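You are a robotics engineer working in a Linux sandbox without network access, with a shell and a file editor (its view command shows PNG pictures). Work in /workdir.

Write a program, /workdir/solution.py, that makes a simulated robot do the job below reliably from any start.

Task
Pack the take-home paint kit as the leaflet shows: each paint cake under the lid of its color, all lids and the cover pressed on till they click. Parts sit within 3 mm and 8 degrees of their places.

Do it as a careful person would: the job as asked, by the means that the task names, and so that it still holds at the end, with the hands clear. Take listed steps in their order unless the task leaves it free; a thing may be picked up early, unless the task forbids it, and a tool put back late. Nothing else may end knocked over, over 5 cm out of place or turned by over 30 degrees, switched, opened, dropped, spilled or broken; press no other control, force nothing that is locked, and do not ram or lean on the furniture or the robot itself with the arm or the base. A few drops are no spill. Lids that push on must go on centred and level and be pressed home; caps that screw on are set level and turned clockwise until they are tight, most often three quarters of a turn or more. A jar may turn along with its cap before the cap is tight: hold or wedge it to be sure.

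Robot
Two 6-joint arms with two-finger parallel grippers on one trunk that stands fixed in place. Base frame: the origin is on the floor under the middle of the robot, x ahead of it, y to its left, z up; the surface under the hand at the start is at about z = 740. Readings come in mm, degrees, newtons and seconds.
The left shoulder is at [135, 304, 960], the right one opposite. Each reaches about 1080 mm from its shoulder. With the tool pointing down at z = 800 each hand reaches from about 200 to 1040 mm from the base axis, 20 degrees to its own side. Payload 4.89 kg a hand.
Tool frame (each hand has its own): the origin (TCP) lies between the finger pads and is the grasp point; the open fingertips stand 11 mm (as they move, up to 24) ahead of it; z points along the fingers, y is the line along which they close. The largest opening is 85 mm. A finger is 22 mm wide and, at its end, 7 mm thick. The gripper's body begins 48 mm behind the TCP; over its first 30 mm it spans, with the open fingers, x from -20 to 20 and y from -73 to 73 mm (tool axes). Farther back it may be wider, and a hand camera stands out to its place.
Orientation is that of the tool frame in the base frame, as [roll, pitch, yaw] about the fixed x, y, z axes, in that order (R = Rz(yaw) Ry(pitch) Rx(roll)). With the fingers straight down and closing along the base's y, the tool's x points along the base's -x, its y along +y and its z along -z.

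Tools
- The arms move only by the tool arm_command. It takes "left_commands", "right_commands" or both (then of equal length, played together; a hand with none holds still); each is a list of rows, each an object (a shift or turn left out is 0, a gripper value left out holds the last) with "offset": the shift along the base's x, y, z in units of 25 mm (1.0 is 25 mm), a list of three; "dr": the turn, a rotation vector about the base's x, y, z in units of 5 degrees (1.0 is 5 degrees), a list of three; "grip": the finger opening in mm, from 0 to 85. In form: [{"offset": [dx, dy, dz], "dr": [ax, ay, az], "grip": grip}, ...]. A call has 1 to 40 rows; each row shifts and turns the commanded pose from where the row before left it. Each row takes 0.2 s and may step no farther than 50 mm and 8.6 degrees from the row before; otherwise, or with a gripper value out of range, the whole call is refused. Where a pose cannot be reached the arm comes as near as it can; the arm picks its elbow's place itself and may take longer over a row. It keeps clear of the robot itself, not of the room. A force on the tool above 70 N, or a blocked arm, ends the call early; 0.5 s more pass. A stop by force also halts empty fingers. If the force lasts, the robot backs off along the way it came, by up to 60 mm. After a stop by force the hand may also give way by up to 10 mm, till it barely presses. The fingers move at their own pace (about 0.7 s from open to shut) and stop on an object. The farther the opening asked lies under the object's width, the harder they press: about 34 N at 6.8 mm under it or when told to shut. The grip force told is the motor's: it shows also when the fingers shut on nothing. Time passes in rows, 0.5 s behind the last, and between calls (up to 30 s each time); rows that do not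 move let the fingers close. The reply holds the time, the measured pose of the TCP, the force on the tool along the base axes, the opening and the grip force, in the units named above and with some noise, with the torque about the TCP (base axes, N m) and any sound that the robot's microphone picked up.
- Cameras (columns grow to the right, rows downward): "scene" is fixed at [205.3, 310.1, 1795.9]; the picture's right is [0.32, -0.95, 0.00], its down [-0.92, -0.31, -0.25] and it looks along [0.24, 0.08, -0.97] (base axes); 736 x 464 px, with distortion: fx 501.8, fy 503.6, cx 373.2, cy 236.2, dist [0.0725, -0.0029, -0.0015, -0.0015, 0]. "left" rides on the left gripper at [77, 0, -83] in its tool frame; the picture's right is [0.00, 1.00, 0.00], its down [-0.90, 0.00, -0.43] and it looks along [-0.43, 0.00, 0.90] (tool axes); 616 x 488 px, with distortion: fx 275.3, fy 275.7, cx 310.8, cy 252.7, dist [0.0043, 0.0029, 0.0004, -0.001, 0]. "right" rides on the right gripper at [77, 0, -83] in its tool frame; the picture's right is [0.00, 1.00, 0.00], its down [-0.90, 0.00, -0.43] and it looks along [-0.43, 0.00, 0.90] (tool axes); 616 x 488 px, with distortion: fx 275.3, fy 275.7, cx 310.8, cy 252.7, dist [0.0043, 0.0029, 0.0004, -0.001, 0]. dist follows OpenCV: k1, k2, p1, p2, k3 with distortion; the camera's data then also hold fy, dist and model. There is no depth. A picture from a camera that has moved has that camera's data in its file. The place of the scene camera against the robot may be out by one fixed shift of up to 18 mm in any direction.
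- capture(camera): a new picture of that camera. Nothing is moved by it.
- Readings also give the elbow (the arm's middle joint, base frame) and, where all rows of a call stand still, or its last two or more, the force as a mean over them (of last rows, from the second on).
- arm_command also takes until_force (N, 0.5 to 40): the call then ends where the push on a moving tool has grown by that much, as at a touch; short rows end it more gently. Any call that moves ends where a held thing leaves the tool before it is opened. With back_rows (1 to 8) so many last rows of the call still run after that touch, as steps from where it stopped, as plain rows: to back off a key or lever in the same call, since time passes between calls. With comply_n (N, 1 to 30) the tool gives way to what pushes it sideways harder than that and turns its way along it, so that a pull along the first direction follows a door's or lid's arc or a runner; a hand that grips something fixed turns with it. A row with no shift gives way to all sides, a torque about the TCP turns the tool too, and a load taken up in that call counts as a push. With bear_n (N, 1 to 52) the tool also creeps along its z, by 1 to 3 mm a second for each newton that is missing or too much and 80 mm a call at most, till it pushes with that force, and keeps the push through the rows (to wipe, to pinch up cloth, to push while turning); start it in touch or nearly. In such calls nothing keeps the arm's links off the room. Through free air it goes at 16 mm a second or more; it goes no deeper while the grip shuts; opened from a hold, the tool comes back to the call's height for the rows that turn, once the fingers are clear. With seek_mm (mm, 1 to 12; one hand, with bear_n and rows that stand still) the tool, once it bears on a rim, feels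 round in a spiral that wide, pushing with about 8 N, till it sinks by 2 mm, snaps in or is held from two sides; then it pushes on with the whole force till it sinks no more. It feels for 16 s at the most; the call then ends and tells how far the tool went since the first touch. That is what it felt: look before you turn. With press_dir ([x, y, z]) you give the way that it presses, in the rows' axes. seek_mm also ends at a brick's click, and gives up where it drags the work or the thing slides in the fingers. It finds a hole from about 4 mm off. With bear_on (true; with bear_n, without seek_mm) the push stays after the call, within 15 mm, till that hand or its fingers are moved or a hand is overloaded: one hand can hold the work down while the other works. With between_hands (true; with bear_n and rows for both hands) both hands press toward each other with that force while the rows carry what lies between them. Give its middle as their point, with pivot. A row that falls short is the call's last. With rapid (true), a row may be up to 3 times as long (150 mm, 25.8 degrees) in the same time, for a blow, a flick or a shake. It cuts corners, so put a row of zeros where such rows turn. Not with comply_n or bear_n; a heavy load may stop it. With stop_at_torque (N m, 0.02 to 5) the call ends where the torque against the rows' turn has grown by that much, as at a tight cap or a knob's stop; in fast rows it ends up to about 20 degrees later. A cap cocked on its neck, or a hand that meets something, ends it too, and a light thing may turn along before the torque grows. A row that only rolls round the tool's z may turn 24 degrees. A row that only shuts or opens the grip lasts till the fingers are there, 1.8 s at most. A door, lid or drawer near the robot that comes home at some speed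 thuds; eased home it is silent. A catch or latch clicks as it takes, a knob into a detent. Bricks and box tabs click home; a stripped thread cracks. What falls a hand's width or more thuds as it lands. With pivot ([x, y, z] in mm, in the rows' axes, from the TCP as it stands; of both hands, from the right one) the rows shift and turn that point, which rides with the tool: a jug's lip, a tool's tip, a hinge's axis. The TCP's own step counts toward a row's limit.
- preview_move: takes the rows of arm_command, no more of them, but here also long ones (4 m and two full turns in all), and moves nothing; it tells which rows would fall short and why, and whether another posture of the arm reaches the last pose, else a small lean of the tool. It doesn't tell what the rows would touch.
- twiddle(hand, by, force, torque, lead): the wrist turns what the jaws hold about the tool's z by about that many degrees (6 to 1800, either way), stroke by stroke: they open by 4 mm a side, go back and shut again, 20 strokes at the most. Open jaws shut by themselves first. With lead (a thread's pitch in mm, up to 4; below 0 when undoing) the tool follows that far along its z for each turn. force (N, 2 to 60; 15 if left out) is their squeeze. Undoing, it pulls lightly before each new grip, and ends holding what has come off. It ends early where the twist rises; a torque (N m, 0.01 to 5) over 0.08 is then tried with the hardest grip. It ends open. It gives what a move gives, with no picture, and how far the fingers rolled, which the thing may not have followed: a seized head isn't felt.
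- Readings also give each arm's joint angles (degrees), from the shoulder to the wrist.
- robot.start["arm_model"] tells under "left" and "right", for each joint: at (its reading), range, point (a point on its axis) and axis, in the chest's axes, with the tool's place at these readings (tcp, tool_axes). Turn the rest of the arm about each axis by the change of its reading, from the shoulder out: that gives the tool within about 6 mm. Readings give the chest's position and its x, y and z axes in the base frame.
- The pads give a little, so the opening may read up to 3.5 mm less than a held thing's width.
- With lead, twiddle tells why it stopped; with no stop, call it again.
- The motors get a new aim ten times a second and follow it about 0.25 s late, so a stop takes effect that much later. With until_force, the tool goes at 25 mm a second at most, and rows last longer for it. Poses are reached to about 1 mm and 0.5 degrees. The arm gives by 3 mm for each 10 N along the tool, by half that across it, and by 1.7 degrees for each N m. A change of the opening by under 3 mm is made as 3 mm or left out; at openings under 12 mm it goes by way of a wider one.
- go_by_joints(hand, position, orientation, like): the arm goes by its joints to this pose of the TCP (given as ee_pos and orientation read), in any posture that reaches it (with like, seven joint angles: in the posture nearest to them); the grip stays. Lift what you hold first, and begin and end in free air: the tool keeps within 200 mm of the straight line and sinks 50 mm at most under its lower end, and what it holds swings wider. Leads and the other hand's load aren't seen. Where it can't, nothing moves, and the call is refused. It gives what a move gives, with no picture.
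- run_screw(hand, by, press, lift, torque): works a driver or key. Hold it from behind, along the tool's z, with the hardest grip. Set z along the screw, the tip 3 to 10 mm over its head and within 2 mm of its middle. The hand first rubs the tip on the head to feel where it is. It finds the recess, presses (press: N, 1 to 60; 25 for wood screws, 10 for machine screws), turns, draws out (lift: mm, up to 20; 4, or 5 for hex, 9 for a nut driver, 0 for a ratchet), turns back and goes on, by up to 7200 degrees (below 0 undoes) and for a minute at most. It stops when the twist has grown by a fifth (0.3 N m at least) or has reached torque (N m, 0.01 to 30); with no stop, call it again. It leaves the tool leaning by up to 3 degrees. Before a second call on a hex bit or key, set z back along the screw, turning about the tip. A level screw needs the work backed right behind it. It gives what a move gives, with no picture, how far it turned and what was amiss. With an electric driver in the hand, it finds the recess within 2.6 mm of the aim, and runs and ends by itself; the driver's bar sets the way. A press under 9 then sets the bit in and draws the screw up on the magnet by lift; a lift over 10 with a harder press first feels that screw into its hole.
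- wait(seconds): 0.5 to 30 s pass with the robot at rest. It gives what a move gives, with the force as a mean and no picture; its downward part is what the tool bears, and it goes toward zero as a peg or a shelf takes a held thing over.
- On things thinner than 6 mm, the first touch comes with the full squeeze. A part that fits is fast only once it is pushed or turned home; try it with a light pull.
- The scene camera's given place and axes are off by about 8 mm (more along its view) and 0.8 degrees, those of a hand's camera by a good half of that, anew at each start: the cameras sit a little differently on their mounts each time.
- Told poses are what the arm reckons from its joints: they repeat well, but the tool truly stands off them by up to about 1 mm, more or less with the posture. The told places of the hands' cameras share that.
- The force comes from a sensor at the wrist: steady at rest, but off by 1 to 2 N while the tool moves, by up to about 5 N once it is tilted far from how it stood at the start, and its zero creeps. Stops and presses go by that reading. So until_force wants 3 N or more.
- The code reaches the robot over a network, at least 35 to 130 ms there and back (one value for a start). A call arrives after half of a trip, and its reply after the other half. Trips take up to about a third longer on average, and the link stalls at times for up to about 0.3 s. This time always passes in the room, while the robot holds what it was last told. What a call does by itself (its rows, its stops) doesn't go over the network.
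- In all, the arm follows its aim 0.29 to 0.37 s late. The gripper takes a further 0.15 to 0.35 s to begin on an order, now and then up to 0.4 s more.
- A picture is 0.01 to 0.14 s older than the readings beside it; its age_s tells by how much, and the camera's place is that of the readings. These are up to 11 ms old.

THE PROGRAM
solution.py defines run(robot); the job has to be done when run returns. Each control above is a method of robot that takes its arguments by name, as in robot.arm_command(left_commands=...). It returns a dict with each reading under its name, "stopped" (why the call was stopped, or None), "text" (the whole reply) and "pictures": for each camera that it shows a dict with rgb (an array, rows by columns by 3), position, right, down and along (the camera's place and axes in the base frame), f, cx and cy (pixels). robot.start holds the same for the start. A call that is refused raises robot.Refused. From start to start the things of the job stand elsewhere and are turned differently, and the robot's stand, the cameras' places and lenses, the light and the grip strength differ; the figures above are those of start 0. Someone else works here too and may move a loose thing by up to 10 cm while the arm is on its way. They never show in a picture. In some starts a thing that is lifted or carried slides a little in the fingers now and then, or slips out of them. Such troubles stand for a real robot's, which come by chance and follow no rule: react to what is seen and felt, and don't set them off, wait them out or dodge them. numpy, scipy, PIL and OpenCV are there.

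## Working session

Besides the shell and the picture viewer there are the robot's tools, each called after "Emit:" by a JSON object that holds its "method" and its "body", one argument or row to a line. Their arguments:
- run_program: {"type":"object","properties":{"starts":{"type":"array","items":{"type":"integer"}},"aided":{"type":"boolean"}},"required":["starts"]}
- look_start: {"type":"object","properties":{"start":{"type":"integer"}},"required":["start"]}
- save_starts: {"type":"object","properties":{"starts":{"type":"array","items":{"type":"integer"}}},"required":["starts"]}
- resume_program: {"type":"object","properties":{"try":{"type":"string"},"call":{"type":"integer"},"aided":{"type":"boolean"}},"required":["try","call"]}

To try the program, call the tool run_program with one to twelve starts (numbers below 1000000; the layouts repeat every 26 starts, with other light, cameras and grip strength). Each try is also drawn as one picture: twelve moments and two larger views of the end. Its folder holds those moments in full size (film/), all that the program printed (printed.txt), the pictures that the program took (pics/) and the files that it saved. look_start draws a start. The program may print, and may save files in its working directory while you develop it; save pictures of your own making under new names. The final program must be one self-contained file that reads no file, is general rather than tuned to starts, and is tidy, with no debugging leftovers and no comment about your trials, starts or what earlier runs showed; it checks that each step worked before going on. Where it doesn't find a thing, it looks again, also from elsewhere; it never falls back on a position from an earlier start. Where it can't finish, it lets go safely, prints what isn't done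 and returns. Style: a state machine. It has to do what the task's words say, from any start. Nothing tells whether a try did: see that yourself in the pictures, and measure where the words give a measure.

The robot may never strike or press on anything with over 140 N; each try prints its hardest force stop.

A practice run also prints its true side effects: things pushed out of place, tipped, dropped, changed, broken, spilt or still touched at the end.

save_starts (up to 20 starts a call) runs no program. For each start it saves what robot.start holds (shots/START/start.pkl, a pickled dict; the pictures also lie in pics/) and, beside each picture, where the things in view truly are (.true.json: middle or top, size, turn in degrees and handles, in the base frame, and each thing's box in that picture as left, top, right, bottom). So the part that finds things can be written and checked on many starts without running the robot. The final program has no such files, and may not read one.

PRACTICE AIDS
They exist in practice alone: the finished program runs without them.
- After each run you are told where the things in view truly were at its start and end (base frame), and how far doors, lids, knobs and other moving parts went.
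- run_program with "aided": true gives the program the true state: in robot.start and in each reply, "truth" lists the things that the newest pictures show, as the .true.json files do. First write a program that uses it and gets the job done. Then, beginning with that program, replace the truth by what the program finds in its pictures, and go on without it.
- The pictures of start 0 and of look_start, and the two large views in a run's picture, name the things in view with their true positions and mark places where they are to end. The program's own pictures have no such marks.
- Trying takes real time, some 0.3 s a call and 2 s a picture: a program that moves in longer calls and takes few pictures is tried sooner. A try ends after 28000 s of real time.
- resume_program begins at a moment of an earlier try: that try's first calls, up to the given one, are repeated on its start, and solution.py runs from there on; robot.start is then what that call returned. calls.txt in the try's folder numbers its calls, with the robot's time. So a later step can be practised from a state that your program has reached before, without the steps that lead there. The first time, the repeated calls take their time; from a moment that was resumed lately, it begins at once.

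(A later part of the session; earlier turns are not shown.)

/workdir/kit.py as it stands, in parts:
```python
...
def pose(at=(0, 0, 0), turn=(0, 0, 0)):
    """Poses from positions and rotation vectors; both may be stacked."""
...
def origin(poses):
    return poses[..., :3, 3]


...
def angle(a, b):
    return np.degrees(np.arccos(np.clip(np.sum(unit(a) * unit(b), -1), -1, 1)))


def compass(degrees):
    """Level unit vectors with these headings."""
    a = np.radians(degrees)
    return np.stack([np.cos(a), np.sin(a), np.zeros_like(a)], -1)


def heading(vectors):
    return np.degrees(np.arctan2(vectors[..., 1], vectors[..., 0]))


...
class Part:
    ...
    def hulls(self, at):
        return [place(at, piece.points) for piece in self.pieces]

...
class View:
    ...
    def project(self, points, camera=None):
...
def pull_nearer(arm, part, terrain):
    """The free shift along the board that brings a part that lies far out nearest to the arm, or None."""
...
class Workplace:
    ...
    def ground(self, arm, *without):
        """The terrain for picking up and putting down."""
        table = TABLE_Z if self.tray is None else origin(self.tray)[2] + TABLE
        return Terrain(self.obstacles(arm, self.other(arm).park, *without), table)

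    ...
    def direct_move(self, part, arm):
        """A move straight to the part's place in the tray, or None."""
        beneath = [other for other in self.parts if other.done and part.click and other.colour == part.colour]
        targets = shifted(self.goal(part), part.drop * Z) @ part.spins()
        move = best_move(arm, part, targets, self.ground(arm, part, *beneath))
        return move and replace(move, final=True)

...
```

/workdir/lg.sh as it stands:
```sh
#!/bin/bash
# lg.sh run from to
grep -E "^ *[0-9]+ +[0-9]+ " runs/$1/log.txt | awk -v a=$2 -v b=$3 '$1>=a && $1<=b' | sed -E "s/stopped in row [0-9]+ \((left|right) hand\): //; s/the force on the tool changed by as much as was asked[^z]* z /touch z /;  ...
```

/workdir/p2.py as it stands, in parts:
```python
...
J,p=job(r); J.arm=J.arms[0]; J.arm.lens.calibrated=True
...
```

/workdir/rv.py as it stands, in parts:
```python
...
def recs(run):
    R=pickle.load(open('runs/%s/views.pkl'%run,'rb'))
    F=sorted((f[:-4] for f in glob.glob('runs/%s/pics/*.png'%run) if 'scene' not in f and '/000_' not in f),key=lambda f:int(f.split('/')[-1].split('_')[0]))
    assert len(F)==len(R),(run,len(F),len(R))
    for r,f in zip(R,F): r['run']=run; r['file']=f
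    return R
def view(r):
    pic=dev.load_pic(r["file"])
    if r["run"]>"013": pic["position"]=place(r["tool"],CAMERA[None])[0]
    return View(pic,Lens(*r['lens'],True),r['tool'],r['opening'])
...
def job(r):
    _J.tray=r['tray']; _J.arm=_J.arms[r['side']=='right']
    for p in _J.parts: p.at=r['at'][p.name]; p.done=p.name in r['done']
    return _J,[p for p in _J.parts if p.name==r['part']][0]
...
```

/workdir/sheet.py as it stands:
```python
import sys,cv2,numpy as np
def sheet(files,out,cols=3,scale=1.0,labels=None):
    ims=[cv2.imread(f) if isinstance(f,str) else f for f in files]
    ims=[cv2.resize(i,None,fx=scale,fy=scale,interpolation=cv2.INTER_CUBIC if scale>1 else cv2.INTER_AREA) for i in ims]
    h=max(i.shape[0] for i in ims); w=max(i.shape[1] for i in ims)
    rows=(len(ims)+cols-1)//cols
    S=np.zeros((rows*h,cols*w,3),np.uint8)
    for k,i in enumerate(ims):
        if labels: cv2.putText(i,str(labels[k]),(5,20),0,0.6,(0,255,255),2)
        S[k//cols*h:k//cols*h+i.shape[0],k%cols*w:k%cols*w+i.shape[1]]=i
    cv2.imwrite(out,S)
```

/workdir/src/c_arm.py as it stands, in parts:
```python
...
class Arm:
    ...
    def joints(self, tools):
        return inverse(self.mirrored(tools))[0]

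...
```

Emit:
{"method": "run_program", "body": {
  "starts": [1,2,4,5,6,7,8,10],
  "aided": true
}}

```text
start 1: the program ran to its end; ended at 700 s after 409 calls; force stops 0; side effects: none; picture: runs/017_start1/film.png
truly, at the start (base frame, mm): paint cake middle [541.0, 243.0, 766.0], turned -10.0 degrees; paint cake middle [600.0, 158.0, 766.0], turned 8.0 degrees; paint cake middle [457.0, 59.0, 759.0], turned -16.0 degrees; paint cake middle [613.0, 79.0, 766.0], turned -70.0 degrees; paint cake middle [489.0, 251.0, 766.0], turned -110.0 degrees; paint cake middle [537.0, 169.0, 766.0], turned -140.0 degrees; paint dauber middle [617.0, 353.0, 771.0], turned -111.0 degrees; flower stamp middle [316.0, 101.0, 763.0], turned -55.0 degrees; wooden house middle [370.0, 675.0, 772.0], turned -90.0 degrees; kit brush middle [325.0, 467.0, 758.0], turned 29.0 degrees; paste stick middle [521.0, 697.0, 762.0], turned 9.0 degrees; paint lid middle [465.0, 329.0, 757.0], turned -52.0 degrees; paint lid middle [389.0, 384.0, 757.0], turned 64.0 degrees; paint lid middle [616.0, 273.0, 757.0], turned 93.0 degrees; paint lid middle [451.0, 123.0, 757.0], turned 134.0 degrees; paint lid middle [391.0, 170.0, 757.0], turned 179.0 degrees
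truly, at the end (base frame, mm): paint cake middle [552.0, 580.0, 771.0], turned 42.0 degrees; paint cake middle [502.0, 580.0, 771.0], turned -10.0 degrees; paint cake middle [502.0, 531.0, 771.0], turned -59.0 degrees; paint dauber middle [552.0, 433.0, 776.0], turned -69.0 degrees; flower stamp middle [502.0, 434.0, 773.0], turned 0.0 degrees; wooden house middle [526.0, 396.0, 777.0], turned -180.0 degrees; kit brush middle [454.0, 538.0, 765.0], turned -90.0 degrees; paste stick middle [455.0, 426.0, 767.0], turned -90.0 degrees; paint lid middle [552.0, 580.0, 783.0], turned -18.0 degrees; paint lid middle [551.0, 531.0, 783.0], turned 89.0 degrees; paint lid middle [551.0, 483.0, 783.0], turned 54.0 degrees; paint lid middle [502.0, 580.0, 783.0], turned -150.0 degrees; paint lid middle [502.0, 531.0, 783.0], turned -106.0 degrees; paint lid middle [502.0, 482.0, 783.0], turned 68.0 degrees; case cover middle [504.0, 494.0, 791.0], turned -90.0 degrees; kit case middle [504.0, 494.0, 761.0], turned -90.0 degrees
The paint kit is packed.
t 700 real 1020 147 grasp blue lid: the fingers did not close on it; seek orange lid; 340 side brush

start 2: the program ran to its end; ended at 713 s after 401 calls; force stops 0; side effects: none; picture: runs/017_start2/film.png
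truly, at the start (base frame, mm): paint cake middle [590.0, 9.0, 766.0], turned 32.0 degrees; paint cake middle [605.0, 127.0, 766.0], turned -145.0 degrees; paint cake middle [682.0, -141.0, 766.0], turned -15.0 degrees; paint cake middle [381.0, -178.0, 756.0], turned -42.0 degrees; paint cake middle [450.0, -101.0, 766.0], turned -51.0 degrees; paint cake middle [482.0, -225.0, 766.0], turned -145.0 degrees; paint dauber middle [783.0, -91.0, 771.0], turned 173.0 degrees; flower stamp middle [647.0, -255.0, 768.0], turned 159.0 degrees; wooden house middle [810.0, 286.0, 772.0], turned -135.0 degrees; kit brush middle [657.0, 88.0, 759.0], turned 40.0 degrees; paste stick middle [944.0, 131.0, 762.0], turned -64.0 degrees; paint lid middle [571.0, -201.0, 757.0], turned 71.0 degrees; paint lid middle [619.0, -122.0, 757.0], turned -135.0 degrees; paint lid middle [668.0, -45.0, 757.0], turned -20.0 degrees; paint lid middle [501.0, -51.0, 757.0], turned -39.0 degrees; paint lid middle [718.0, -101.0, 757.0], turned 43.0 degrees
truly, at the end (base frame, mm): paint cake middle [872.0, 90.0, 771.0], turned 62.0 degrees; paint cake middle [837.0, 56.0, 771.0], turned -126.0 degrees; paint cake middle [803.0, 22.0, 771.0], turned 8.0 degrees; paint cake middle [837.0, 126.0, 771.0], turned -45.0 degrees; paint cake middle [802.0, 92.0, 771.0], turned -16.0 degrees; paint cake middle [767.0, 57.0, 771.0], turned -116.0 degrees; paint dauber middle [768.0, -13.0, 776.0], turned -145.0 degrees; flower stamp middle [732.0, 22.0, 773.0], turned -135.0 degrees; wooden house middle [723.0, -22.0, 777.0], turned 135.0 degrees; kit brush middle [773.0, 129.0, 765.0], turned -135.0 degrees; paste stick middle [694.0, 50.0, 768.0], turned -135.0 degrees; paint lid middle [872.0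, 90.0, 783.0], turned 51.0 degrees; paint lid middle [837.0, 56.0, 783.0], turned -146.0 degrees; paint lid middle [803.0, 22.0, 783.0], turned 45.0 degrees; paint lid middle [837.0, 126.0, 783.0], turned -56.0 degrees; paint lid middle [802.0, 92.0, 783.0], turned 102.0 degrees
The paint kit is packed.
t 713 real 989 125 side green cake; seek house; seek stamp; 337 side brush; seek cover

start 4: the program ran to its end; ended at 699 s after 371 calls; force stops 0; side effects: none; picture: runs/017_start4/film.png
truly, at the start (base frame, mm): paint cake middle [821.0, -88.0, 766.0], turned -5.0 degrees; paint cake middle [930.0, -103.0, 766.0], turned -52.0 degrees; paint cake middle [765.0, -77.0, 766.0], turned 105.0 degrees; paint cake middle [836.0, -281.0, 766.0], turned 119.0 degrees; paint cake middle [965.0, 13.0, 766.0], turned 15.0 degrees; paint cake middle [733.0, -255.0, 766.0], turned 10.0 degrees; paint dauber middle [821.0, -211.0, 771.0], turned -116.0 degrees; flower stamp middle [906.0, -375.0, 754.0], turned 133.0 degrees; wooden house middle [720.0, 275.0, 772.0], turned -90.0 degrees; kit brush middle [909.0, 271.0, 759.0], turned 143.0 degrees; paste stick middle [735.0, 478.0, 762.0], turned 15.0 degrees; paint lid middle [983.0, -270.0, 757.0], turned -149.0 degrees; paint lid middle [674.0, -223.0, 754.0], turned 31.0 degrees; paint lid middle [865.0, -149.0, 757.0], turned -176.0 degrees; paint lid middle [727.0, -132.0, 757.0], turned -14.0 degrees; paint lid middle [908.0, -270.0, 757.0], turned 58.0 degrees
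truly, at the end (base frame, mm): paint cake middle [903.0, 182.0, 771.0], turned -13.0 degrees; paint cake middle [903.0, 84.0, 771.0], turned 110.0 degrees; paint cake middle [853.0, 182.0, 771.0], turned 159.0 degrees; paint cake middle [853.0, 133.0, 771.0], turned 92.0 degrees; paint cake middle [853.0, 83.0, 771.0], turned 37.0 degrees; paint dauber middle [903.0, 35.0, 776.0], turned -104.0 degrees; flower stamp middle [853.0, 35.0, 773.0], turned 0.0 degrees; wooden house middle [878.0, -2.0, 777.0], turned 1.0 degrees; kit brush middle [805.0, 138.0, 765.0], turned -90.0 degrees; paste stick middle [805.0, 28.0, 768.0], turned -90.0 degrees; paint lid middle [903.0, 182.0, 783.0], turned -102.0 degrees; paint lid middle [902.0, 132.0, 783.0], turned -95.0 degrees; paint lid middle [903.0, 84.0, 783.0], turned -169.0 degrees; paint lid middle [853.0, 181.0, 784.0], turned -33.0 degrees; paint lid middle [853.0, 133.0, 783.0], turned 98.0 degrees; paint lid middle [853.0, 84.0, 784.0], turned 66.0 degrees
The paint kit is packed.
t 699 real 981 seek house; seek stamp; 277 stuck stamp; seek stamp; seek cover

start 5: the program ran to its end; ended at 1010 s after 528 calls; force stops 0; side effects: none; picture: runs/017_start5/film.png
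truly, at the start (base frame, mm): paint cake middle [682.0, -153.0, 766.0], turned -93.0 degrees; paint cake middle [594.0, 38.0, 766.0], turned -105.0 degrees; paint cake middle [571.0, -240.0, 766.0], turned -135.0 degrees; paint cake middle [511.0, -170.0, 766.0], turned 159.0 degrees; paint cake middle [511.0, -258.0, 766.0], turned 5.0 degrees; paint cake middle [475.0, -356.0, 756.0], turned 140.0 degrees; paint dauber middle [444.0, -291.0, 764.0], turned 114.0 degrees; flower stamp middle [605.0, -173.0, 768.0], turned -50.0 degrees; wooden house middle [810.0, 216.0, 772.0], turned -135.0 degrees; kit brush middle [725.0, 156.0, 759.0], turned 26.0 degrees; paste stick middle [940.0, 62.0, 762.0], turned -8.0 degrees; paint lid middle [460.0, -213.0, 757.0], turned 127.0 degrees; paint lid middle [492.0, -98.0, 757.0], turned 70.0 degrees; paint lid middle [402.0, -120.0, 752.0], turned 87.0 degrees; paint lid middle [631.0, 91.0, 757.0], turned 79.0 degrees; paint lid middle [593.0, -302.0, 757.0], turned -21.0 degrees
truly, at the end (base frame, mm): paint cake middle [803.0, -48.0, 771.0], turned -129.0 degrees; paint dauber middle [768.0, -83.0, 776.0], turned -128.0 degrees; flower stamp middle [733.0, -48.0, 773.0], turned 45.0 degrees; wooden house middle [724.0, -91.0, 777.0], turned 135.0 degrees; kit brush middle [773.0, 59.0, 764.0], turned -135.0 degrees; paste stick middle [694.0, -20.0, 767.0], turned -135.0 degrees; paint lid middle [872.0, 21.0, 784.0], turned 112.0 degrees; paint lid middle [837.0, -13.0, 783.0], turned 49.0 degrees; paint lid middle [803.0, -48.0, 783.0], turned -136.0 degrees; paint lid middle [836.0, 57.0, 784.0], turned -162.0 degrees; paint lid middle [802.0, 22.0, 783.0], turned -6.0 degrees; paint lid middle [767.0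, -13.0, 783.0], turned 164.0 degrees; case cover middle [1052.0, 216.0, 785.0], turned -30.0 degrees
Stopped at the cover: it cannot be brought to its place. Not done: cover.
t 1010 real 1275 seek blue lid; seek house; 526 slide cover: it cannot be brought to its place

start 6: the program ran to its end; ended at 715 s after 402 calls; force stops 0; side effects: none; picture: runs/017_start6/film.png
truly, at the start (base frame, mm): paint cake middle [611.0, 194.0, 756.0], turned 48.0 degrees; paint cake middle [666.0, 6.0, 766.0], turned 123.0 degrees; paint cake middle [687.0, -150.0, 766.0], turned 155.0 degrees; paint cake middle [511.0, -188.0, 766.0], turned -34.0 degrees; paint cake middle [716.0, 208.0, 766.0], turned 31.0 degrees; paint cake middle [452.0, 32.0, 756.0], turned 51.0 degrees; paint dauber middle [670.0, -221.0, 771.0], turned -180.0 degrees; flower stamp middle [629.0, -177.0, 768.0], turned -29.0 degrees; wooden house middle [845.0, 322.0, 772.0], turned -135.0 degrees; kit brush middle [746.0, 253.0, 759.0], turned 144.0 degrees; paste stick middle [969.0, 442.0, 762.0], turned -15.0 degrees; paint lid middle [427.0, -115.0, 755.0], turned 93.0 degrees; paint lid middle [614.0, -21.0, 757.0], turned -64.0 degrees; paint lid middle [581.0, 122.0, 754.0], turned -134.0 degrees; paint lid middle [566.0, 64.0, 757.0], turned -137.0 degrees; paint lid middle [576.0, -91.0, 757.0], turned -25.0 degrees
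truly, at the end (base frame, mm): paint cake middle [909.0, 126.0, 771.0], turned -33.0 degrees; paint cake middle [874.0, 92.0, 771.0], turned 150.0 degrees; paint cake middle [839.0, 57.0, 771.0], turned 168.0 degrees; paint cake middle [873.0, 161.0, 771.0], turned 15.0 degrees; paint cake middle [839.0, 127.0, 771.0], turned 34.0 degrees; paint cake middle [804.0, 92.0, 771.0], turned -138.0 degrees; paint dauber middle [805.0, 22.0, 776.0], turned 172.0 degrees; flower stamp middle [769.0, 58.0, 773.0], turned 45.0 degrees; wooden house middle [760.0, 14.0, 777.0], turned 135.0 degrees; kit brush middle [809.0, 164.0, 765.0], turned -135.0 degrees; paste stick middle [730.0, 86.0, 767.0], turned -135.0 degrees; paint lid middle [909.0, 126.0, 783.0], turned -137.0 degrees; paint lid middle [874.0, 92.0, 783.0], turned -31.0 degrees; paint lid middle [839.0, 57.0, 783.0], turned 15.0 degrees; paint lid middle [873.0, 161.0, 783.0], turned -56.0 degrees; paint lid middle [839.0, 127.0, 783.0], turned 9.0 degrees
The paint kit is packed.
t 715 real 1030 55 aim yellow cake: it is not where it was; seek red lid; seek house; seek cover

start 7: the program ran to its end; ended at 1008 s after 549 calls; force stops 0; side effects: none; picture: runs/017_start7/film.png
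truly, at the start (base frame, mm): paint cake middle [580.0, -231.0, 766.0], turned -37.0 degrees; paint cake middle [619.0, -266.0, 766.0], turned -60.0 degrees; paint cake middle [707.0, -318.0, 756.0], turned 45.0 degrees; paint cake middle [515.0, 0.0, 759.0], turned 9.0 degrees; paint cake middle [648.0, 47.0, 766.0], turned 48.0 degrees; paint cake middle [527.0, -260.0, 766.0], turned -22.0 degrees; paint dauber middle [588.0, -13.0, 771.0], turned 113.0 degrees; flower stamp middle [721.0, -110.0, 768.0], turned 109.0 degrees; wooden house middle [845.0, 251.0, 772.0], turned -135.0 degrees; kit brush middle [725.0, 117.0, 765.0], turned -135.0 degrees; paste stick middle [1005.0, 93.0, 762.0], turned -45.0 degrees; paint lid middle [496.0, -144.0, 757.0], turned -81.0 degrees; paint lid middle [416.0, -114.0, 754.0], turned -88.0 degrees; paint lid middle [781.0, 217.0, 757.0], turned 158.0 degrees; paint lid middle [678.0, 149.0, 754.0], turned 13.0 degrees; paint lid middle [598.0, -175.0, 757.0], turned -52.0 degrees
truly, at the end (base frame, mm): paint cake middle [838.0, -13.0, 771.0], turned 26.0 degrees; paint dauber middle [803.0, -48.0, 776.0], turned 94.0 degrees; flower stamp middle [768.0, -12.0, 773.0], turned -135.0 degrees; wooden house middle [759.0, -56.0, 777.0], turned 136.0 degrees; kit brush middle [808.0, 95.0, 764.0], turned -135.0 degrees; paste stick middle [730.0, 16.0, 767.0], turned -135.0 degrees; paint lid middle [907.0, 56.0, 784.0], turned -102.0 degrees; paint lid middle [873.0, 22.0, 783.0], turned 156.0 degrees; paint lid middle [838.0, -13.0, 783.0], turned 116.0 degrees; paint lid middle [873.0, 91.0, 783.0], turned -98.0 degrees; paint lid middle [838.0, 57.0, 783.0], turned -54.0 degrees; paint lid middle [803.0, 23.0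, 783.0], turned 9.0 degrees; case cover middle [1058.0, 257.0, 785.0], turned 27.0 degrees
Stopped at the cover: it cannot be brought to its place. Not done: cover.
t 1008 real 1335 seek house; 547 slide cover: it cannot be brought to its place

start 8: the program ran to its end; ended at 598 s after 365 calls; force stops 0; side effects: none; picture: runs/017_start8/film.png
truly, at the start (base frame, mm): paint cake middle [422.0, 110.0, 759.0], turned -79.0 degrees; paint cake middle [600.0, 259.0, 766.0], turned 86.0 degrees; paint cake middle [423.0, 255.0, 766.0], turned 135.0 degrees; paint cake middle [525.0, 167.0, 766.0], turned 37.0 degrees; paint cake middle [619.0, 474.0, 766.0], turned -48.0 degrees; paint cake middle [527.0, 399.0, 766.0], turned -177.0 degrees; paint dauber middle [575.0, 308.0, 771.0], turned -96.0 degrees; flower stamp middle [340.0, 316.0, 768.0], turned 174.0 degrees; wooden house middle [370.0, 725.0, 772.0], turned -90.0 degrees; kit brush middle [380.0, 333.0, 759.0], turned -90.0 degrees; paste stick middle [377.0, 633.0, 762.0], turned 4.0 degrees; paint lid middle [323.0, 192.0, 753.0], turned 45.0 degrees; paint lid middle [612.0, 183.0, 757.0], turned 75.0 degrees; paint lid middle [349.0, 569.0, 757.0], turned 141.0 degrees; paint lid middle [362.0, 442.0, 757.0], turned -63.0 degrees; paint lid middle [329.0, 127.0, 752.0], turned 142.0 degrees
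truly, at the end (base frame, mm): paint cake middle [552.0, 631.0, 771.0], turned 63.0 degrees; paint cake middle [552.0, 582.0, 771.0], turned 139.0 degrees; paint cake middle [502.0, 631.0, 771.0], turned 102.0 degrees; paint cake middle [502.0, 582.0, 771.0], turned -17.0 degrees; paint cake middle [502.0, 533.0, 771.0], turned 150.0 degrees; paint dauber middle [553.0, 483.0, 776.0], turned -55.0 degrees; flower stamp middle [503.0, 484.0, 773.0], turned -89.0 degrees; wooden house middle [527.0, 447.0, 777.0], turned -180.0 degrees; kit brush middle [455.0, 587.0, 765.0], turned -90.0 degrees; paste stick middle [455.0, 476.0, 767.0], turned -90.0 degrees; paint lid middle [552.0, 631.0, 783.0], turned 89.0 degrees; paint lid middle [552.0, 582.0, 783.0], turned 125.0 degrees; paint lid middle [553.0, 533.0, 783.0], turned 49.0 degrees; paint lid middle [502.0, 631.0, 783.0], turned -37.0 degrees; paint lid middle [502.0, 582.0, 783.0], turned 162.0 degrees; paint lid middle [502.0, 533.0, 783.0], turned 36.0 degrees
The paint kit is packed.
t 598 real 875 seek red lid

start 10: the program ran to its end; ended at 731 s after 406 calls; force stops 0; side effects: none; picture: runs/017_start10/film.png
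truly, at the start (base frame, mm): paint cake middle [583.0, -324.0, 766.0], turned -82.0 degrees; paint cake middle [710.0, 167.0, 766.0], turned -33.0 degrees; paint cake middle [592.0, -254.0, 766.0], turned 50.0 degrees; paint cake middle [540.0, -278.0, 766.0], turned -87.0 degrees; paint cake middle [707.0, -291.0, 759.0], turned 56.0 degrees; paint cake middle [680.0, -344.0, 756.0], turned 47.0 degrees; paint dauber middle [677.0, -211.0, 771.0], turned -166.0 degrees; flower stamp middle [450.0, -97.0, 768.0], turned 44.0 degrees; wooden house middle [810.0, 216.0, 772.0], turned -135.0 degrees; kit brush middle [585.0, 140.0, 748.0], turned -129.0 degrees; paste stick middle [819.0, 297.0, 760.0], turned -51.0 degrees; paint lid middle [630.0, -160.0, 757.0], turned -139.0 degrees; paint lid middle [463.0, -245.0, 757.0], turned 26.0 degrees; paint lid middle [581.0, -50.0, 757.0], turned 28.0 degrees; paint lid middle [359.0, -179.0, 752.0], turned 15.0 degrees; paint lid middle [513.0, -17.0, 754.0], turned -147.0 degrees
truly, at the end (base frame, mm): paint cake middle [873.0, 20.0, 771.0], turned -24.0 degrees; paint cake middle [839.0, -15.0, 771.0], turned -30.0 degrees; paint cake middle [804.0, -49.0, 771.0], turned 37.0 degrees; paint cake middle [838.0, 55.0, 771.0], turned -83.0 degrees; paint cake middle [803.0, 20.0, 771.0], turned 102.0 degrees; paint cake middle [769.0, -14.0, 771.0], turned 169.0 degrees; paint dauber middle [770.0, -83.0, 776.0], turned -171.0 degrees; flower stamp middle [734.0, -48.0, 773.0], turned 133.0 degrees; wooden house middle [725.0, -92.0, 777.0], turned 135.0 degrees; kit brush middle [774.0, 59.0, 764.0], turned -135.0 degrees; paste stick middle [695.0, -20.0, 767.0], turned -135.0 degrees; paint lid middle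 [873.0, 20.0, 783.0], turned -149.0 degrees; paint lid middle [839.0, -15.0, 783.0], turned 20.0 degrees; paint lid middle [804.0, -49.0, 783.0], turned 101.0 degrees; paint lid middle [838.0, 55.0, 783.0], turned -78.0 degrees; paint lid middle [803.0, 20.0, 783.0], turned 104.0 degrees
The paint kit is packed.
t 731 real 1081 seek stamp; 300 aim dauber: it is not where it was; seek dauber; seek cover
```

```bash
cd /workdir; ./lg.sh 017_start5 375 450 | grep -v "fit "; echo; ./lg.sh 017_start7 390 450 | grep -v "fit "; grep -h "plan cover" runs/017*/log.txt; for s in 2 4 6 10; do grep -A14 "plan cover" runs/017_start$s/log.txt | tail -11 | cut -c1-200 | sed -E 's/stopped in row.*(\[.snap.\])? z /.. z /'; done
```

```text
 379 704 locate cover 0.87 [1051.8 216.3 807.8] tilt 0
 385 716 locate cover 0.86 [1051.6 216.4 807.8] tilt 0
 385 716 find cover -> PLAN at [1051.6 216.4 807.8] tilt 0 
 388 720 {uf: 4} touch z 823.2 F [-1.2, -0.1, 0.4] 
 389 722 {'bear_n': 5} None z 823.4 F [4.2, -0.1, 4.6] 
 390 727 slide cover -> CHOOSE 
 396 739 locate cover 0.80 [1051.6 216.4 807.8] tilt 0
 402 751 locate cover 0.86 [1051.7 216.2 807.8] tilt 0
 402 751 find cover -> PLAN at [1051.7 216.2 807.8] tilt 0 
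 405 754 {uf: 4} touch z 823.2 F [-0.7, -1.0, 1.7] 
 406 757 {'bear_n': 5} None z 823.3 F [3.5, -0.1, 4.5] 
 407 762 slide cover -> CHOOSE 
 413 774 locate cover 0.83 [1051.4 216.2 807.8] tilt 0
 419 786 locate cover 0.90 [1051.7 216.4 807.8] tilt 0
 419 786 find cover -> PLAN at [1051.7 216.4 807.8] tilt 0 
 422 789 {uf: 4} touch z 823.2 F [0.1, -0.6, 1.6] 
 423 791 {'bear_n': 5} None z 823.3 F [2.9, 0.6, 5.2] 
 424 796 slide cover -> CHOOSE 
 430 808 locate cover 0.84 [1051.5 216.6 807.8] tilt 0
 436 820 locate cover 0.86 [1051.5 216.3 807.8] tilt 0
 436 820 find cover -> PLAN at [1051.5 216.3 807.8] tilt 0 
 439 824 {uf: 4} touch z 823.4 F [-0.5, -0.2, 1.1] 
 440 826 {'bear_n': 5} None z 823.5 F [4.3, -0.8, 6.0] 
 441 831 slide cover -> CHOOSE 
 447 843 locate cover 0.83 [1051.5 216.2 807.8] tilt 0

 392 681 {uf: 4} touch z 823.4 F [0.8, -0.7, -0.6] 
 393 683 {'bear_n': 5} None z 823.4 F [4.1, 2.1, 4.0] 
 394 688 slide cover -> CHOOSE 
 400 700 locate cover 0.84 [1059.4 257.6 807.7] tilt 0
 406 712 locate cover 0.83 [1059.8 257.8 807.7] tilt 0
 406 712 find cover -> PLAN at [1059.8 257.8 807.7] tilt 0 
 409 716 {uf: 4} touch z 823.2 F [0.6, -1.0, -0.3] 
 410 718 {'bear_n': 5} None z 823.4 F [3.4, 2.9, 4.1] 
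 411 723 slide cover -> CHOOSE 
 417 735 locate cover 0.90 [1059.5 257.5 807.7] tilt 0
 423 748 locate cover 0.83 [1059.5 257.7 807.7] tilt 0
 423 748 find cover -> PLAN at [1059.5 257.7 807.7] tilt 0 
 426 751 {uf: 4} touch z 823.4 F [1.0, -0.9, -0.2] 
 427 753 {'bear_n': 5} None z 823.3 F [3.1, 3.0, 4.4] 
 428 758 slide cover -> CHOOSE 
 434 770 locate cover 0.88 [1059.2 257.5 807.7] tilt 0
 440 782 locate cover 0.78 [1059.4 257.7 807.7] tilt 0
 440 782 find cover -> PLAN at [1059.4 257.7 807.7] tilt 0 
 443 786 {uf: 4} touch z 823.3 F [0.9, -1.1, 0.0] 
 444 788 {'bear_n': 5} None z 823.3 F [3.5, 2.6, 4.4] 
 445 793 slide cover -> CHOOSE 
 389   670 plan cover -> AIM l 3.2 w70 tilt 4/0 inc 1 open 15/9 el 85/129
 385   691 plan cover -> AIM l 5.2 w70 tilt 29/29 inc 0 open 15/9 el 37/83
 380   673 plan cover -> AIM l 5.7 w70 tilt 30/29 inc 0 open 15/9 el 33/89
 350   662 plan cover -> AIM l 3.2 w70 tilt 0/0 inc 0 open 15/9 el 53/43
 381   675 plan cover -> AIM l 5.5 w70 tilt 29/29 inc 0 open 15/9 el 36/85
 345   566 plan cover -> AIM l 3.2 w70 tilt 0/0 inc 0 open 15/9 el 96/127
 385   684 grasp cover -> CARRY opening 69.8
 387   688      fit cover 0.70* 0.74 0.80 [ 0.6 -0.2  0.4 -0.  -0.   0.1]
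 387   688      tray 50 [-0.7 -0.1  0.3  0.2  0.   0. ]
 390   691         {'until_force': 5} .. z 836.8 F [0.5, 0.8, -1.8] 
 391   692         {'bear_n': 10, 'seek_mm': 3} .. z 826.7 F [-0.2, 1.8, -0.7
 391   697 insert cover -> RELEASE rest [-0.5 -0.5  0.1 -1.3 -0.9 -0.5]
 394   700      fit cover 0.83* 0.83 0.85 [ 0.2 -0.7  0.7 -0.1 -0.1 -0.3]
 394   700 verify cover -> PRESS at [776.9  63.6 815.2] tilt 0 
 397   703         {'until_force': 4} .. z 850.8 F [-0.4, 0.6, 0.6] 
 398   705         {'bear_n': 35.0} None snap z 849.3 F [-7.2, 2.4, 29.2] 
 399   707 press cover -> CHOOSE 
 355   672 grasp cover -> CARRY opening 70.1
 357   675      fit cover 0.83* 0.84 0.84 [ 0.2  0.1  0.2  0.1 -0.3 -0.4]
 357   675      tray 80 [-0.4  1.1 -0.  -0.  -0.   0.2]
 360   678         {'until_force': 5} .. z 835.9 F [0.2, 0.3, 0.1] 
 361   680         {'bear_n': 10, 'seek_mm': 3} .. z 825.1 F [-0.5, 0.3, 2.1]
 361   683 insert cover -> RELEASE rest [ 0.8 -0.1  1.4 -0.1 -0.1 -0.2]
 364   686      fit cover 0.77* 0.83 0.83 [ 0.9 -0.2  0.8  0.3 -0.1 -0.1]
 364   686 verify cover -> PRESS at [854.3  95.5 815.3] tilt 0 
 367   688         {'until_force': 4} .. z 849.5 F [-0.3, 0.0, 1.5] 
 368   690         {'bear_n': 35.0} None snap z 847.9 F [-10.1, 3.0, 29.0] 
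 369   692 press cover -> CHOOSE 
 386   687 grasp cover -> CARRY opening 69.9
 388   690      fit cover 0.66 0.78* 0.81 [ 1.7 -0.3 -1.7 -0.  -0.1 -0. ]
 388   690      tray 60 [ 0.4  0.2  0.   0.2  0.  -0.2]
 391   694         {'until_force': 5} .. z 838.8 F [0.0, -0.7, 1.6] 
 392   695         {'bear_n': 10, 'seek_mm': 3} .. z 828.0 F [0.9, -0.1, 1.6]
 392   699 insert cover -> RELEASE rest [-1.5  1.1  2.  -1.8 -1.3 -0.2]
 395   702      fit cover 0.84* 0.86 0.85 [ 0.6 -0.4  1.5 -0.1  0.   0.1]
 395   702 verify cover -> PRESS at [813.9  99.4 814.8] tilt 0 
 398   705         {'until_force': 4} .. z 850.7 F [0.5, -0.1, 0.6] 
 399   707         {'bear_n': 35.0} None snap z 849.4 F [-4.6, 2.3, 28.8] 
 400   709 press cover -> CHOOSE 
 390   701 grasp cover -> CARRY opening 69.9
 392   704      fit cover 0.66 0.76* 0.79 [ 1.5 -0.3 -1.4 -0.  -0.1  0. ]
 392   704      tray 59 [ 1.3 -0.8 -0.1  0.2  0.2  0.2]
 395   707         {'until_force': 5} .. z 835.6 F [-0.8, 0.6, -1.0] 
 396   709         {'bear_n': 10, 'seek_mm': 3} .. z 826.3 F [-1.0, 1.3, 1.3]
 396   716 insert cover -> RELEASE rest [-2.3  2.1  1.3 -1.5 -1.2 -0.7]
 399   719      fit cover 0.79* 0.85 0.85 [-0.   0.2  1.2  0.2 -0.1 -0.1]
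 399   719 verify cover -> PRESS at [778.9  -7.8 814. ] tilt 0 
 402   722         {'until_force': 4} .. z 850.3 F [-0.8, 0.6, 1.0] 
 403   724         {'bear_n': 35.0} None snap z 849.1 F [-6.9, 3.3, 27.4] 
 404   726 press cover -> CHOOSE 
```

```bash
cd /workdir && python - <<'EOF'
from rv import *
I=[];L=[]
for run,n0 in (('017_start5',380),('017_start7',395)):
    for r in [r for r in recs(run) if n0<=r['n']<=n0+6][:3]:
        v=view(r); J,p=job(r)
        im=v.rgb.copy()
        for h in p.hulls(p.at)[1:]:
            px=v.project(h); cv2.polylines(im,[cv2.convexHull(px.astype(np.int32))],True,(255,0,0),1)
        I.append(im); L.append('%s %d'%(run,r['n']))
    print(origin(r['tray']),heading(r['tray'][:3,0]),np.linalg.inv(r['tray'])@p.at)
    J.leaflet=[r['leaflet']]
    print('pull',pull_nearer(J.arms[0],p,J.ground(J.arms[0],p)))
sheet(I,'v/a.png',3,labels=L)
EOF
```

```text
[778.1  -6.4 768.9] -44.9636027805845 [[ -1.    0.3  -0.   36.4]
 [ -0.3  -1.   -0.  351. ]
 [ -0.   -0.    1.   38.9]
 [  0.    0.    0.    1. ]]
pull [-49.9  -3.    0. ]
[813.5  28.1 768.8] -44.8956661062593 [[  0.3  -0.9  -0.    5. ]
 [  0.9   0.3  -0.  292.4]
 [  0.   -0.    1.   38.9]
 [  0.    0.    0.    1. ]]
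pull None
```

View /workdir/v/a.png

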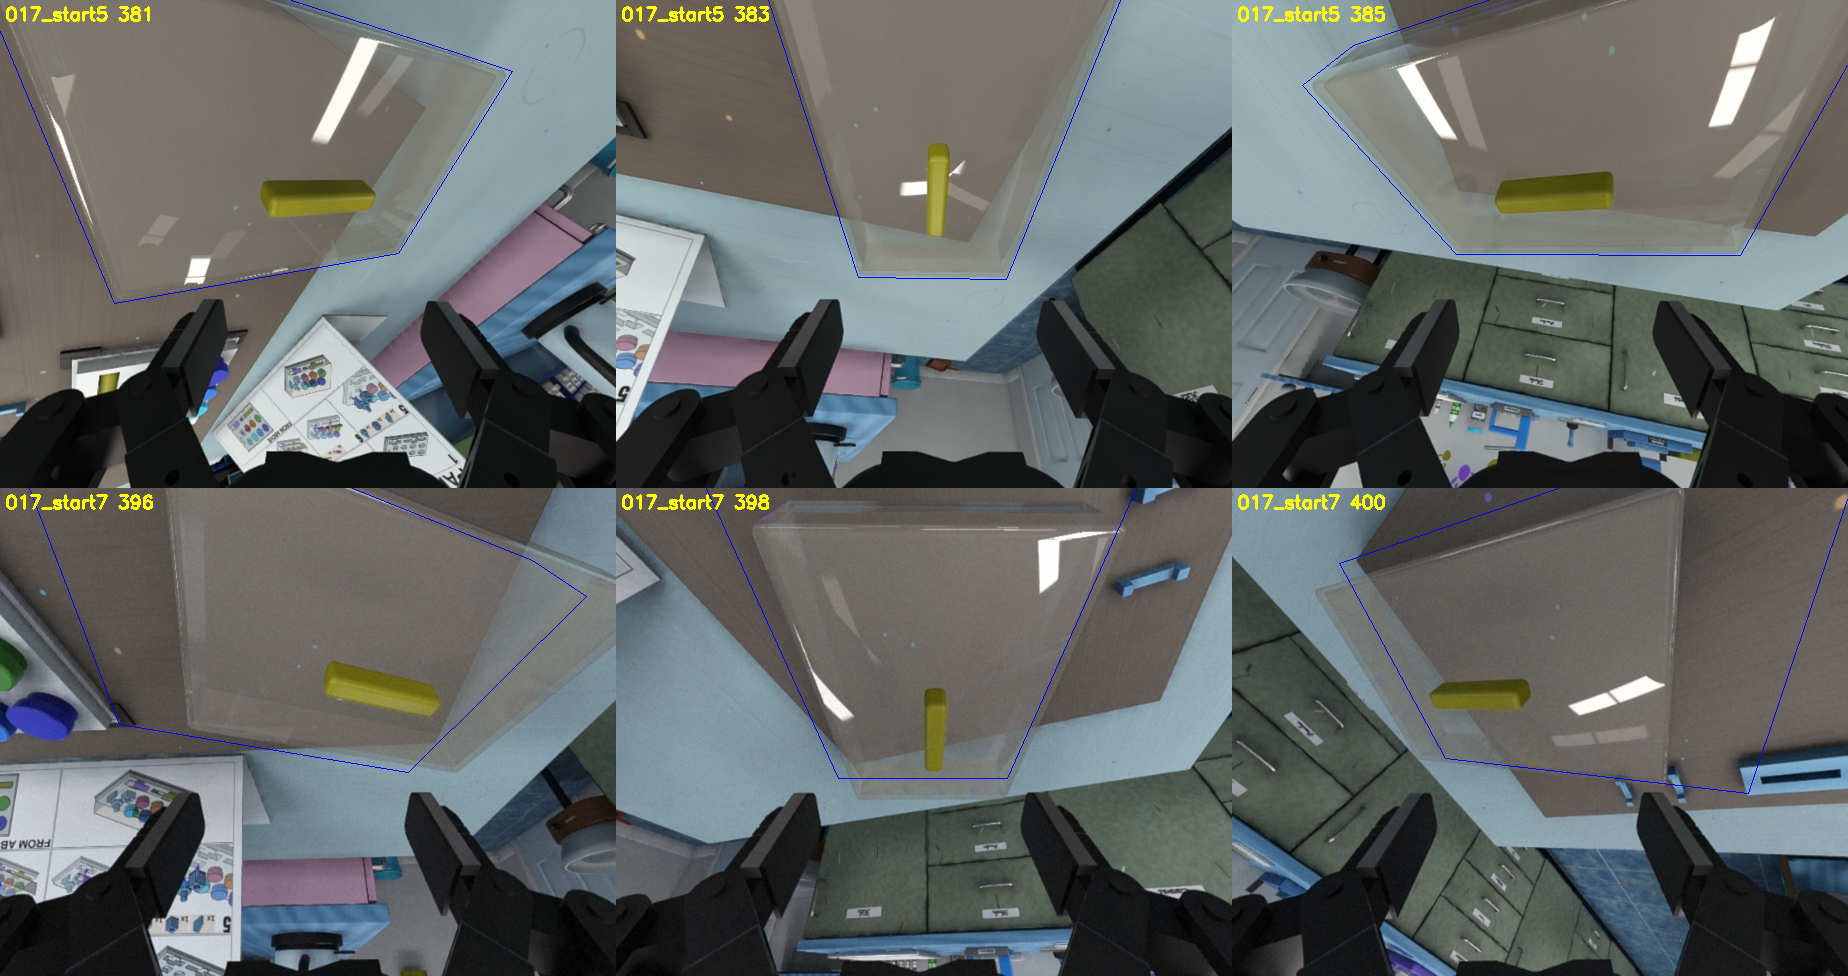

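```bash
cd /workdir && cat d3.py; cat d2.py; ls *.pkl; ls shots | head -60 | tr '\n' ' '
```

```text
from kit import *
import dev
for s in range(26):
    S=dev.start(s); T=dev.truth(s); br=[t['centre'] for t in T if 'brush' in t['name']][0]; h=[t for t in T if 'house' in t['name']][0]
    out=[]
    for cam in ('scene','left','right'):
        p=S['pictures'][cam]; im=dev.ortho(p,200,1300,-200,1100,818,2.0)
        m=(likeness(cv2.GaussianBlur(im.astype(np.float32),None,.7),'teal',4)>.5).astype(np.uint8)
        n,lab=cv2.connectedComponents(m)
        for k in range(1,n):
            P=np.argwhere(lab==k)*-2.0+(1300,1100)
            if 100<len(P)<600:
                c=P.mean(0); w,v=np.linalg.eigh(np.cov(P.T))
                if length(c-br[:2])>90: out.append('(%d,%d) yaw-rel %d d=%d'%(*c,(np.degrees(np.arctan2(v[1,1],v[0,1])-np.arctan2(c[1]-420,c[0]-60))+90)%180-90,length(c-(60,420))))
    print(s,h['centre'][:2],h['yaw'],out)
import sys; sys.argv=sys.argv[:1]
from p1 import *
s=9
J=Job(Fake()); J.tray=F[s,'tray']; J.arm.lens.calibrated=True
J.leaflet=[place(np.linalg.inv(J.tray)@F[s,'foot'],p) for p in leaflet_stand(LEAFLET_HALF)]
for p in J.parts: p.at=J.goal(p); p.done=True
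p=J.parts[-1]; p.at=F[s,'cover']; p.done=False; arm=J.arm; T=J.ground(arm,p)
print(origin(p.at),heading(p.at[:3,0]),origin(J.tray),heading(J.tray[:3,0]))
for hold in p.holds:
    tools,costs=grasps(p,hold); W=((p.at@p.spins())[:,None]@tools).reshape(-1,4,4)
    tilt,inc=angle(W[:,:3,2],-Z),abs(angle(W[:,:3,1],Z)-90)
    r=arm.reaches(W); print(hold.width,len(W),'max tilt',tilt.max(),'reach',r.sum(),np.unique(tilt[r].round()))
    for h in (20,30,45,60): print('  hover',h,(r&arm.reaches(withdrawn(W,h))).sum())
    print('  clears',(r&arm.clears(W,T,hold.width+18)).sum())
    c,o=stations(arm,W,hold.width,(18,9),T); print('  st',np.isfinite(c).sum())
    print(arm.joints(W[r])[:5])
found.pkl
0 1 10 11 12 13 14 15 16 17 18 19 2 20 21 22 23 24 25 3 4 5 6 7 8 9 
```

```bash
cd /workdir && cat > d4.py <<'EOF'
from rv import *
import re,io,contextlib
r=[r for r in recs('017_start5') if r['n']<=385][-1]
J,p=job(r); arm=J.arms[0]; arm.lens.calibrated=True
for d in (980,1000,1020,1035,1050,1065,1080,1100):
    o=[]
    for rel in (0,20,45,70,90):
        h=-6
        p.at=pose(np.append((arm.base+d*compass(h))[:2],807.8),(h+rel)*Z)
        m=J.direct_move(p,arm)
        o.append('%-26s'%('-' if not m else '%.1f w%d t%d/%d el%d'%(m.cost,m.width,angle((m.source@m.grasp)[:3,2],-Z),angle((m.target@m.grasp)[:3,2],-Z),arm.joints(m.source@m.grasp)[2])))
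    print(d,*o)
EOF
python d4.py; python d3.py
```

```text
980 4.7 w14 t22/22 el37        4.9 w14 t22/22 el34        6.1 w70 t29/29 el30        5.0 w70 t22/22 el31        4.7 w70 t22/22 el34       
1000 5.3 w14 t29/29 el38        5.6 w14 t29/29 el35        7.2 w70 t29/29 el16        5.5 w70 t29/29 el34        5.2 w70 t29/29 el37       
1020 6.1 w14 t29/29 el29        6.5 w14 t29/29 el26        8.8 w14 t37/37 el21        6.5 w70 t29/29 el22        6.1 w70 t29/29 el26       
1035 6.7 w14 t29/29 el30        7.2 w14 t29/29 el24        10.6 w14 t45/45 el18       7.2 w70 t37/37 el26        6.8 w70 t37/37 el30       
1050 7.4 w14 t37/37 el35        8.0 w14 t37/37 el28        14.9 w14 t52/52 el10       8.2 w70 t37/37 el14        7.6 w70 t37/37 el21       
1065 8.1 w14 t37/37 el27        8.8 w14 t37/37 el18        -                          9.4 w70 t45/45 el15        8.6 w70 t45/45 el17       
1080 9.0 w14 t37/37 el16        10.1 w14 t45/45 el21       -                          11.6 w70 t52/52 el10       10.2 w70 t52/52 el14      
1100 10.4 w14 t45/45 el16       13.2 w14 t52/52 el9        -                          -                          -                         
0 [370.0, 675.0] -90.0 ['(546,792) yaw-rel -38 d=612', '(553,787) yaw-rel -32 d=615']
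1 [370.0, 675.0] -90.0 ['(576,874) yaw-rel -59 d=688', '(561,849) yaw-rel -59 d=660']
2 [810.0, 286.0] -135.0 ['(1037,279) yaw-rel 58 d=987', '(1036,272) yaw-rel 55 d=988']
3 [880.0, 287.0] -135.0 ['(1107,337) yaw-rel 56 d=1050', '(1081,309) yaw-rel 49 d=1027']
4 [720.0, 275.0] -90.0 ['(869,462) yaw-rel 88 d=810', '(840,177) yaw-rel -17 d=817']
5 [810.0, 216.0] -135.0 ['(1066,217) yaw-rel -17 d=1026', '(1036,218) yaw-rel -11 d=996', '(677,76) yaw-rel 57 d=706']
6 [845.0, 322.0] -135.0 ['(1032,297) yaw-rel 51 d=980', '(996,289) yaw-rel 42 d=946', '(708,166) yaw-rel -14 d=695']
7 [845.0, 251.0] -135.0 ['(1054,250) yaw-rel 35 d=1009', '(1047,249) yaw-rel 30 d=1002']
8 [370.0, 725.0] -90.0 ['(532,881) yaw-rel -45 d=660', '(356,422) yaw-rel -89 d=296', '(527,851) yaw-rel -40 d=635']
9 [880.0, 286.0] -135.0 ['(1113,274) yaw-rel -66 d=1063', '(1098,286) yaw-rel -59 d=1047']
10 [810.0, 216.0] -135.0 ['(1063,262) yaw-rel 89 d=1016']
11 [810.0, 286.0] -135.0 ['(1084,248) yaw-rel 48 d=1038']
12 [370.0, 725.0] -90.0 ['(545,820) yaw-rel 50 d=628', '(524,826) yaw-rel 47 d=617']
13 [845.0, 180.0] -135.0 ['(1020,121) yaw-rel 61 d=1005']
14 [916.0, 251.0] -135.0 ['(1092,219) yaw-rel 55 d=1051', '(1079,208) yaw-rel 67 d=1041']
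15 [370.0, 725.0] -90.0 ['(573,915) yaw-rel 64 d=713', '(563,883) yaw-rel 59 d=684']
16 [845.0, 180.0] -135.0 ['(1048,216) yaw-rel 59 d=1009', '(1047,227) yaw-rel 52 d=1005']
17 [880.0, 286.0] -135.0 ['(1029,271) yaw-rel 43 d=980', '(1014,262) yaw-rel 38 d=967']
18 [845.0, 180.0] -135.0 ['(1075,165) yaw-rel -46 d=1047']
19 [880.0, 357.0] -135.0 ['(1124,361) yaw-rel -1 d=1065', '(1089,373) yaw-rel -2 d=1030']
20 [845.0, 322.0] -135.0 ['(1042,277) yaw-rel -34 d=992', '(1038,297) yaw-rel -30 d=986']
21 [370.0, 725.0] -90.0 ['(472,926) yaw-rel 52 d=653', '(480,905) yaw-rel 50 d=641']
22 [845.0, 392.0] -135.0 ['(1097,401) yaw-rel 82 d=1037', '(567,208) yaw-rel 69 d=549']
23 [810.0, 357.0] -135.0 ['(1110,354) yaw-rel 14 d=1052', '(1063,369) yaw-rel 14 d=1005']
24 [370.0, 725.0] -90.0 ['(515,820) yaw-rel 45 d=606', '(511,790) yaw-rel 44 d=584']
25 [845.0, 322.0] -135.0 ['(1127,266) yaw-rel -51 d=1078', '(1095,275) yaw-rel -46 d=1045']
```

```bash
cd /workdir && cat > d4.py <<'EOF'
from rv import *
r=[r for r in recs('017_start5') if r['n']<=385][-1]
J,p=job(r); arm=J.arms[0]; arm.lens.calibrated=True
rels=range(-90,91,10)
print('    ',*['%5d'%x for x in rels])
for d in (1020,1035,1050,1065,1080,1095):
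    o=[]
    for rel in rels:
        h=-6
        p.at=pose(np.append((arm.base+d*compass(h))[:2],807.8),(h+rel)*Z)
        m=J.direct_move(p,arm)
        o.append('%5s'%('-' if not m else '%.1f%s'%(m.cost,'w'*(m.width>20))))
    print(d,*o)
EOF
python d4.py
```

```text
       -90   -80   -70   -60   -50   -40   -30   -20   -10     0    10    20    30    40    50    60    70    80    90
1020  6.1w  6.2w  6.6w  7.2w  8.2w   8.0   7.1   6.5   6.2   6.1   6.2   6.5   7.1   8.1  7.9w  7.0w  6.5w  6.2w  6.1w
1035  6.8w  6.9w  7.3w  8.1w 10.0w   8.8   7.9   7.2   6.8   6.7   6.9   7.2   8.0   9.1  9.2w  7.9w  7.2w  6.9w  6.8w
1050  7.6w  7.8w  8.4w  9.6w  15.1  10.4   8.6   7.9   7.5   7.4   7.5   8.0   8.8  10.8 11.4w  9.1w  8.2w  7.7w  7.6w
1065  8.6w  8.9w  9.8w     -     -  12.4  10.0   8.7   8.2   8.1   8.2   8.8  10.2  16.5     - 11.2w  9.4w  8.8w  8.6w
1080 10.2w 10.7w 15.4w     -     -     -  11.1   9.9   9.2   9.0   9.3  10.1  12.7     -     -     - 11.6w 10.4w 10.2w
1095 15.2w     -     -     -     -     -  14.8  11.1  10.3  10.1  10.4  12.3     -     -     -     -     -     - 15.2w
```

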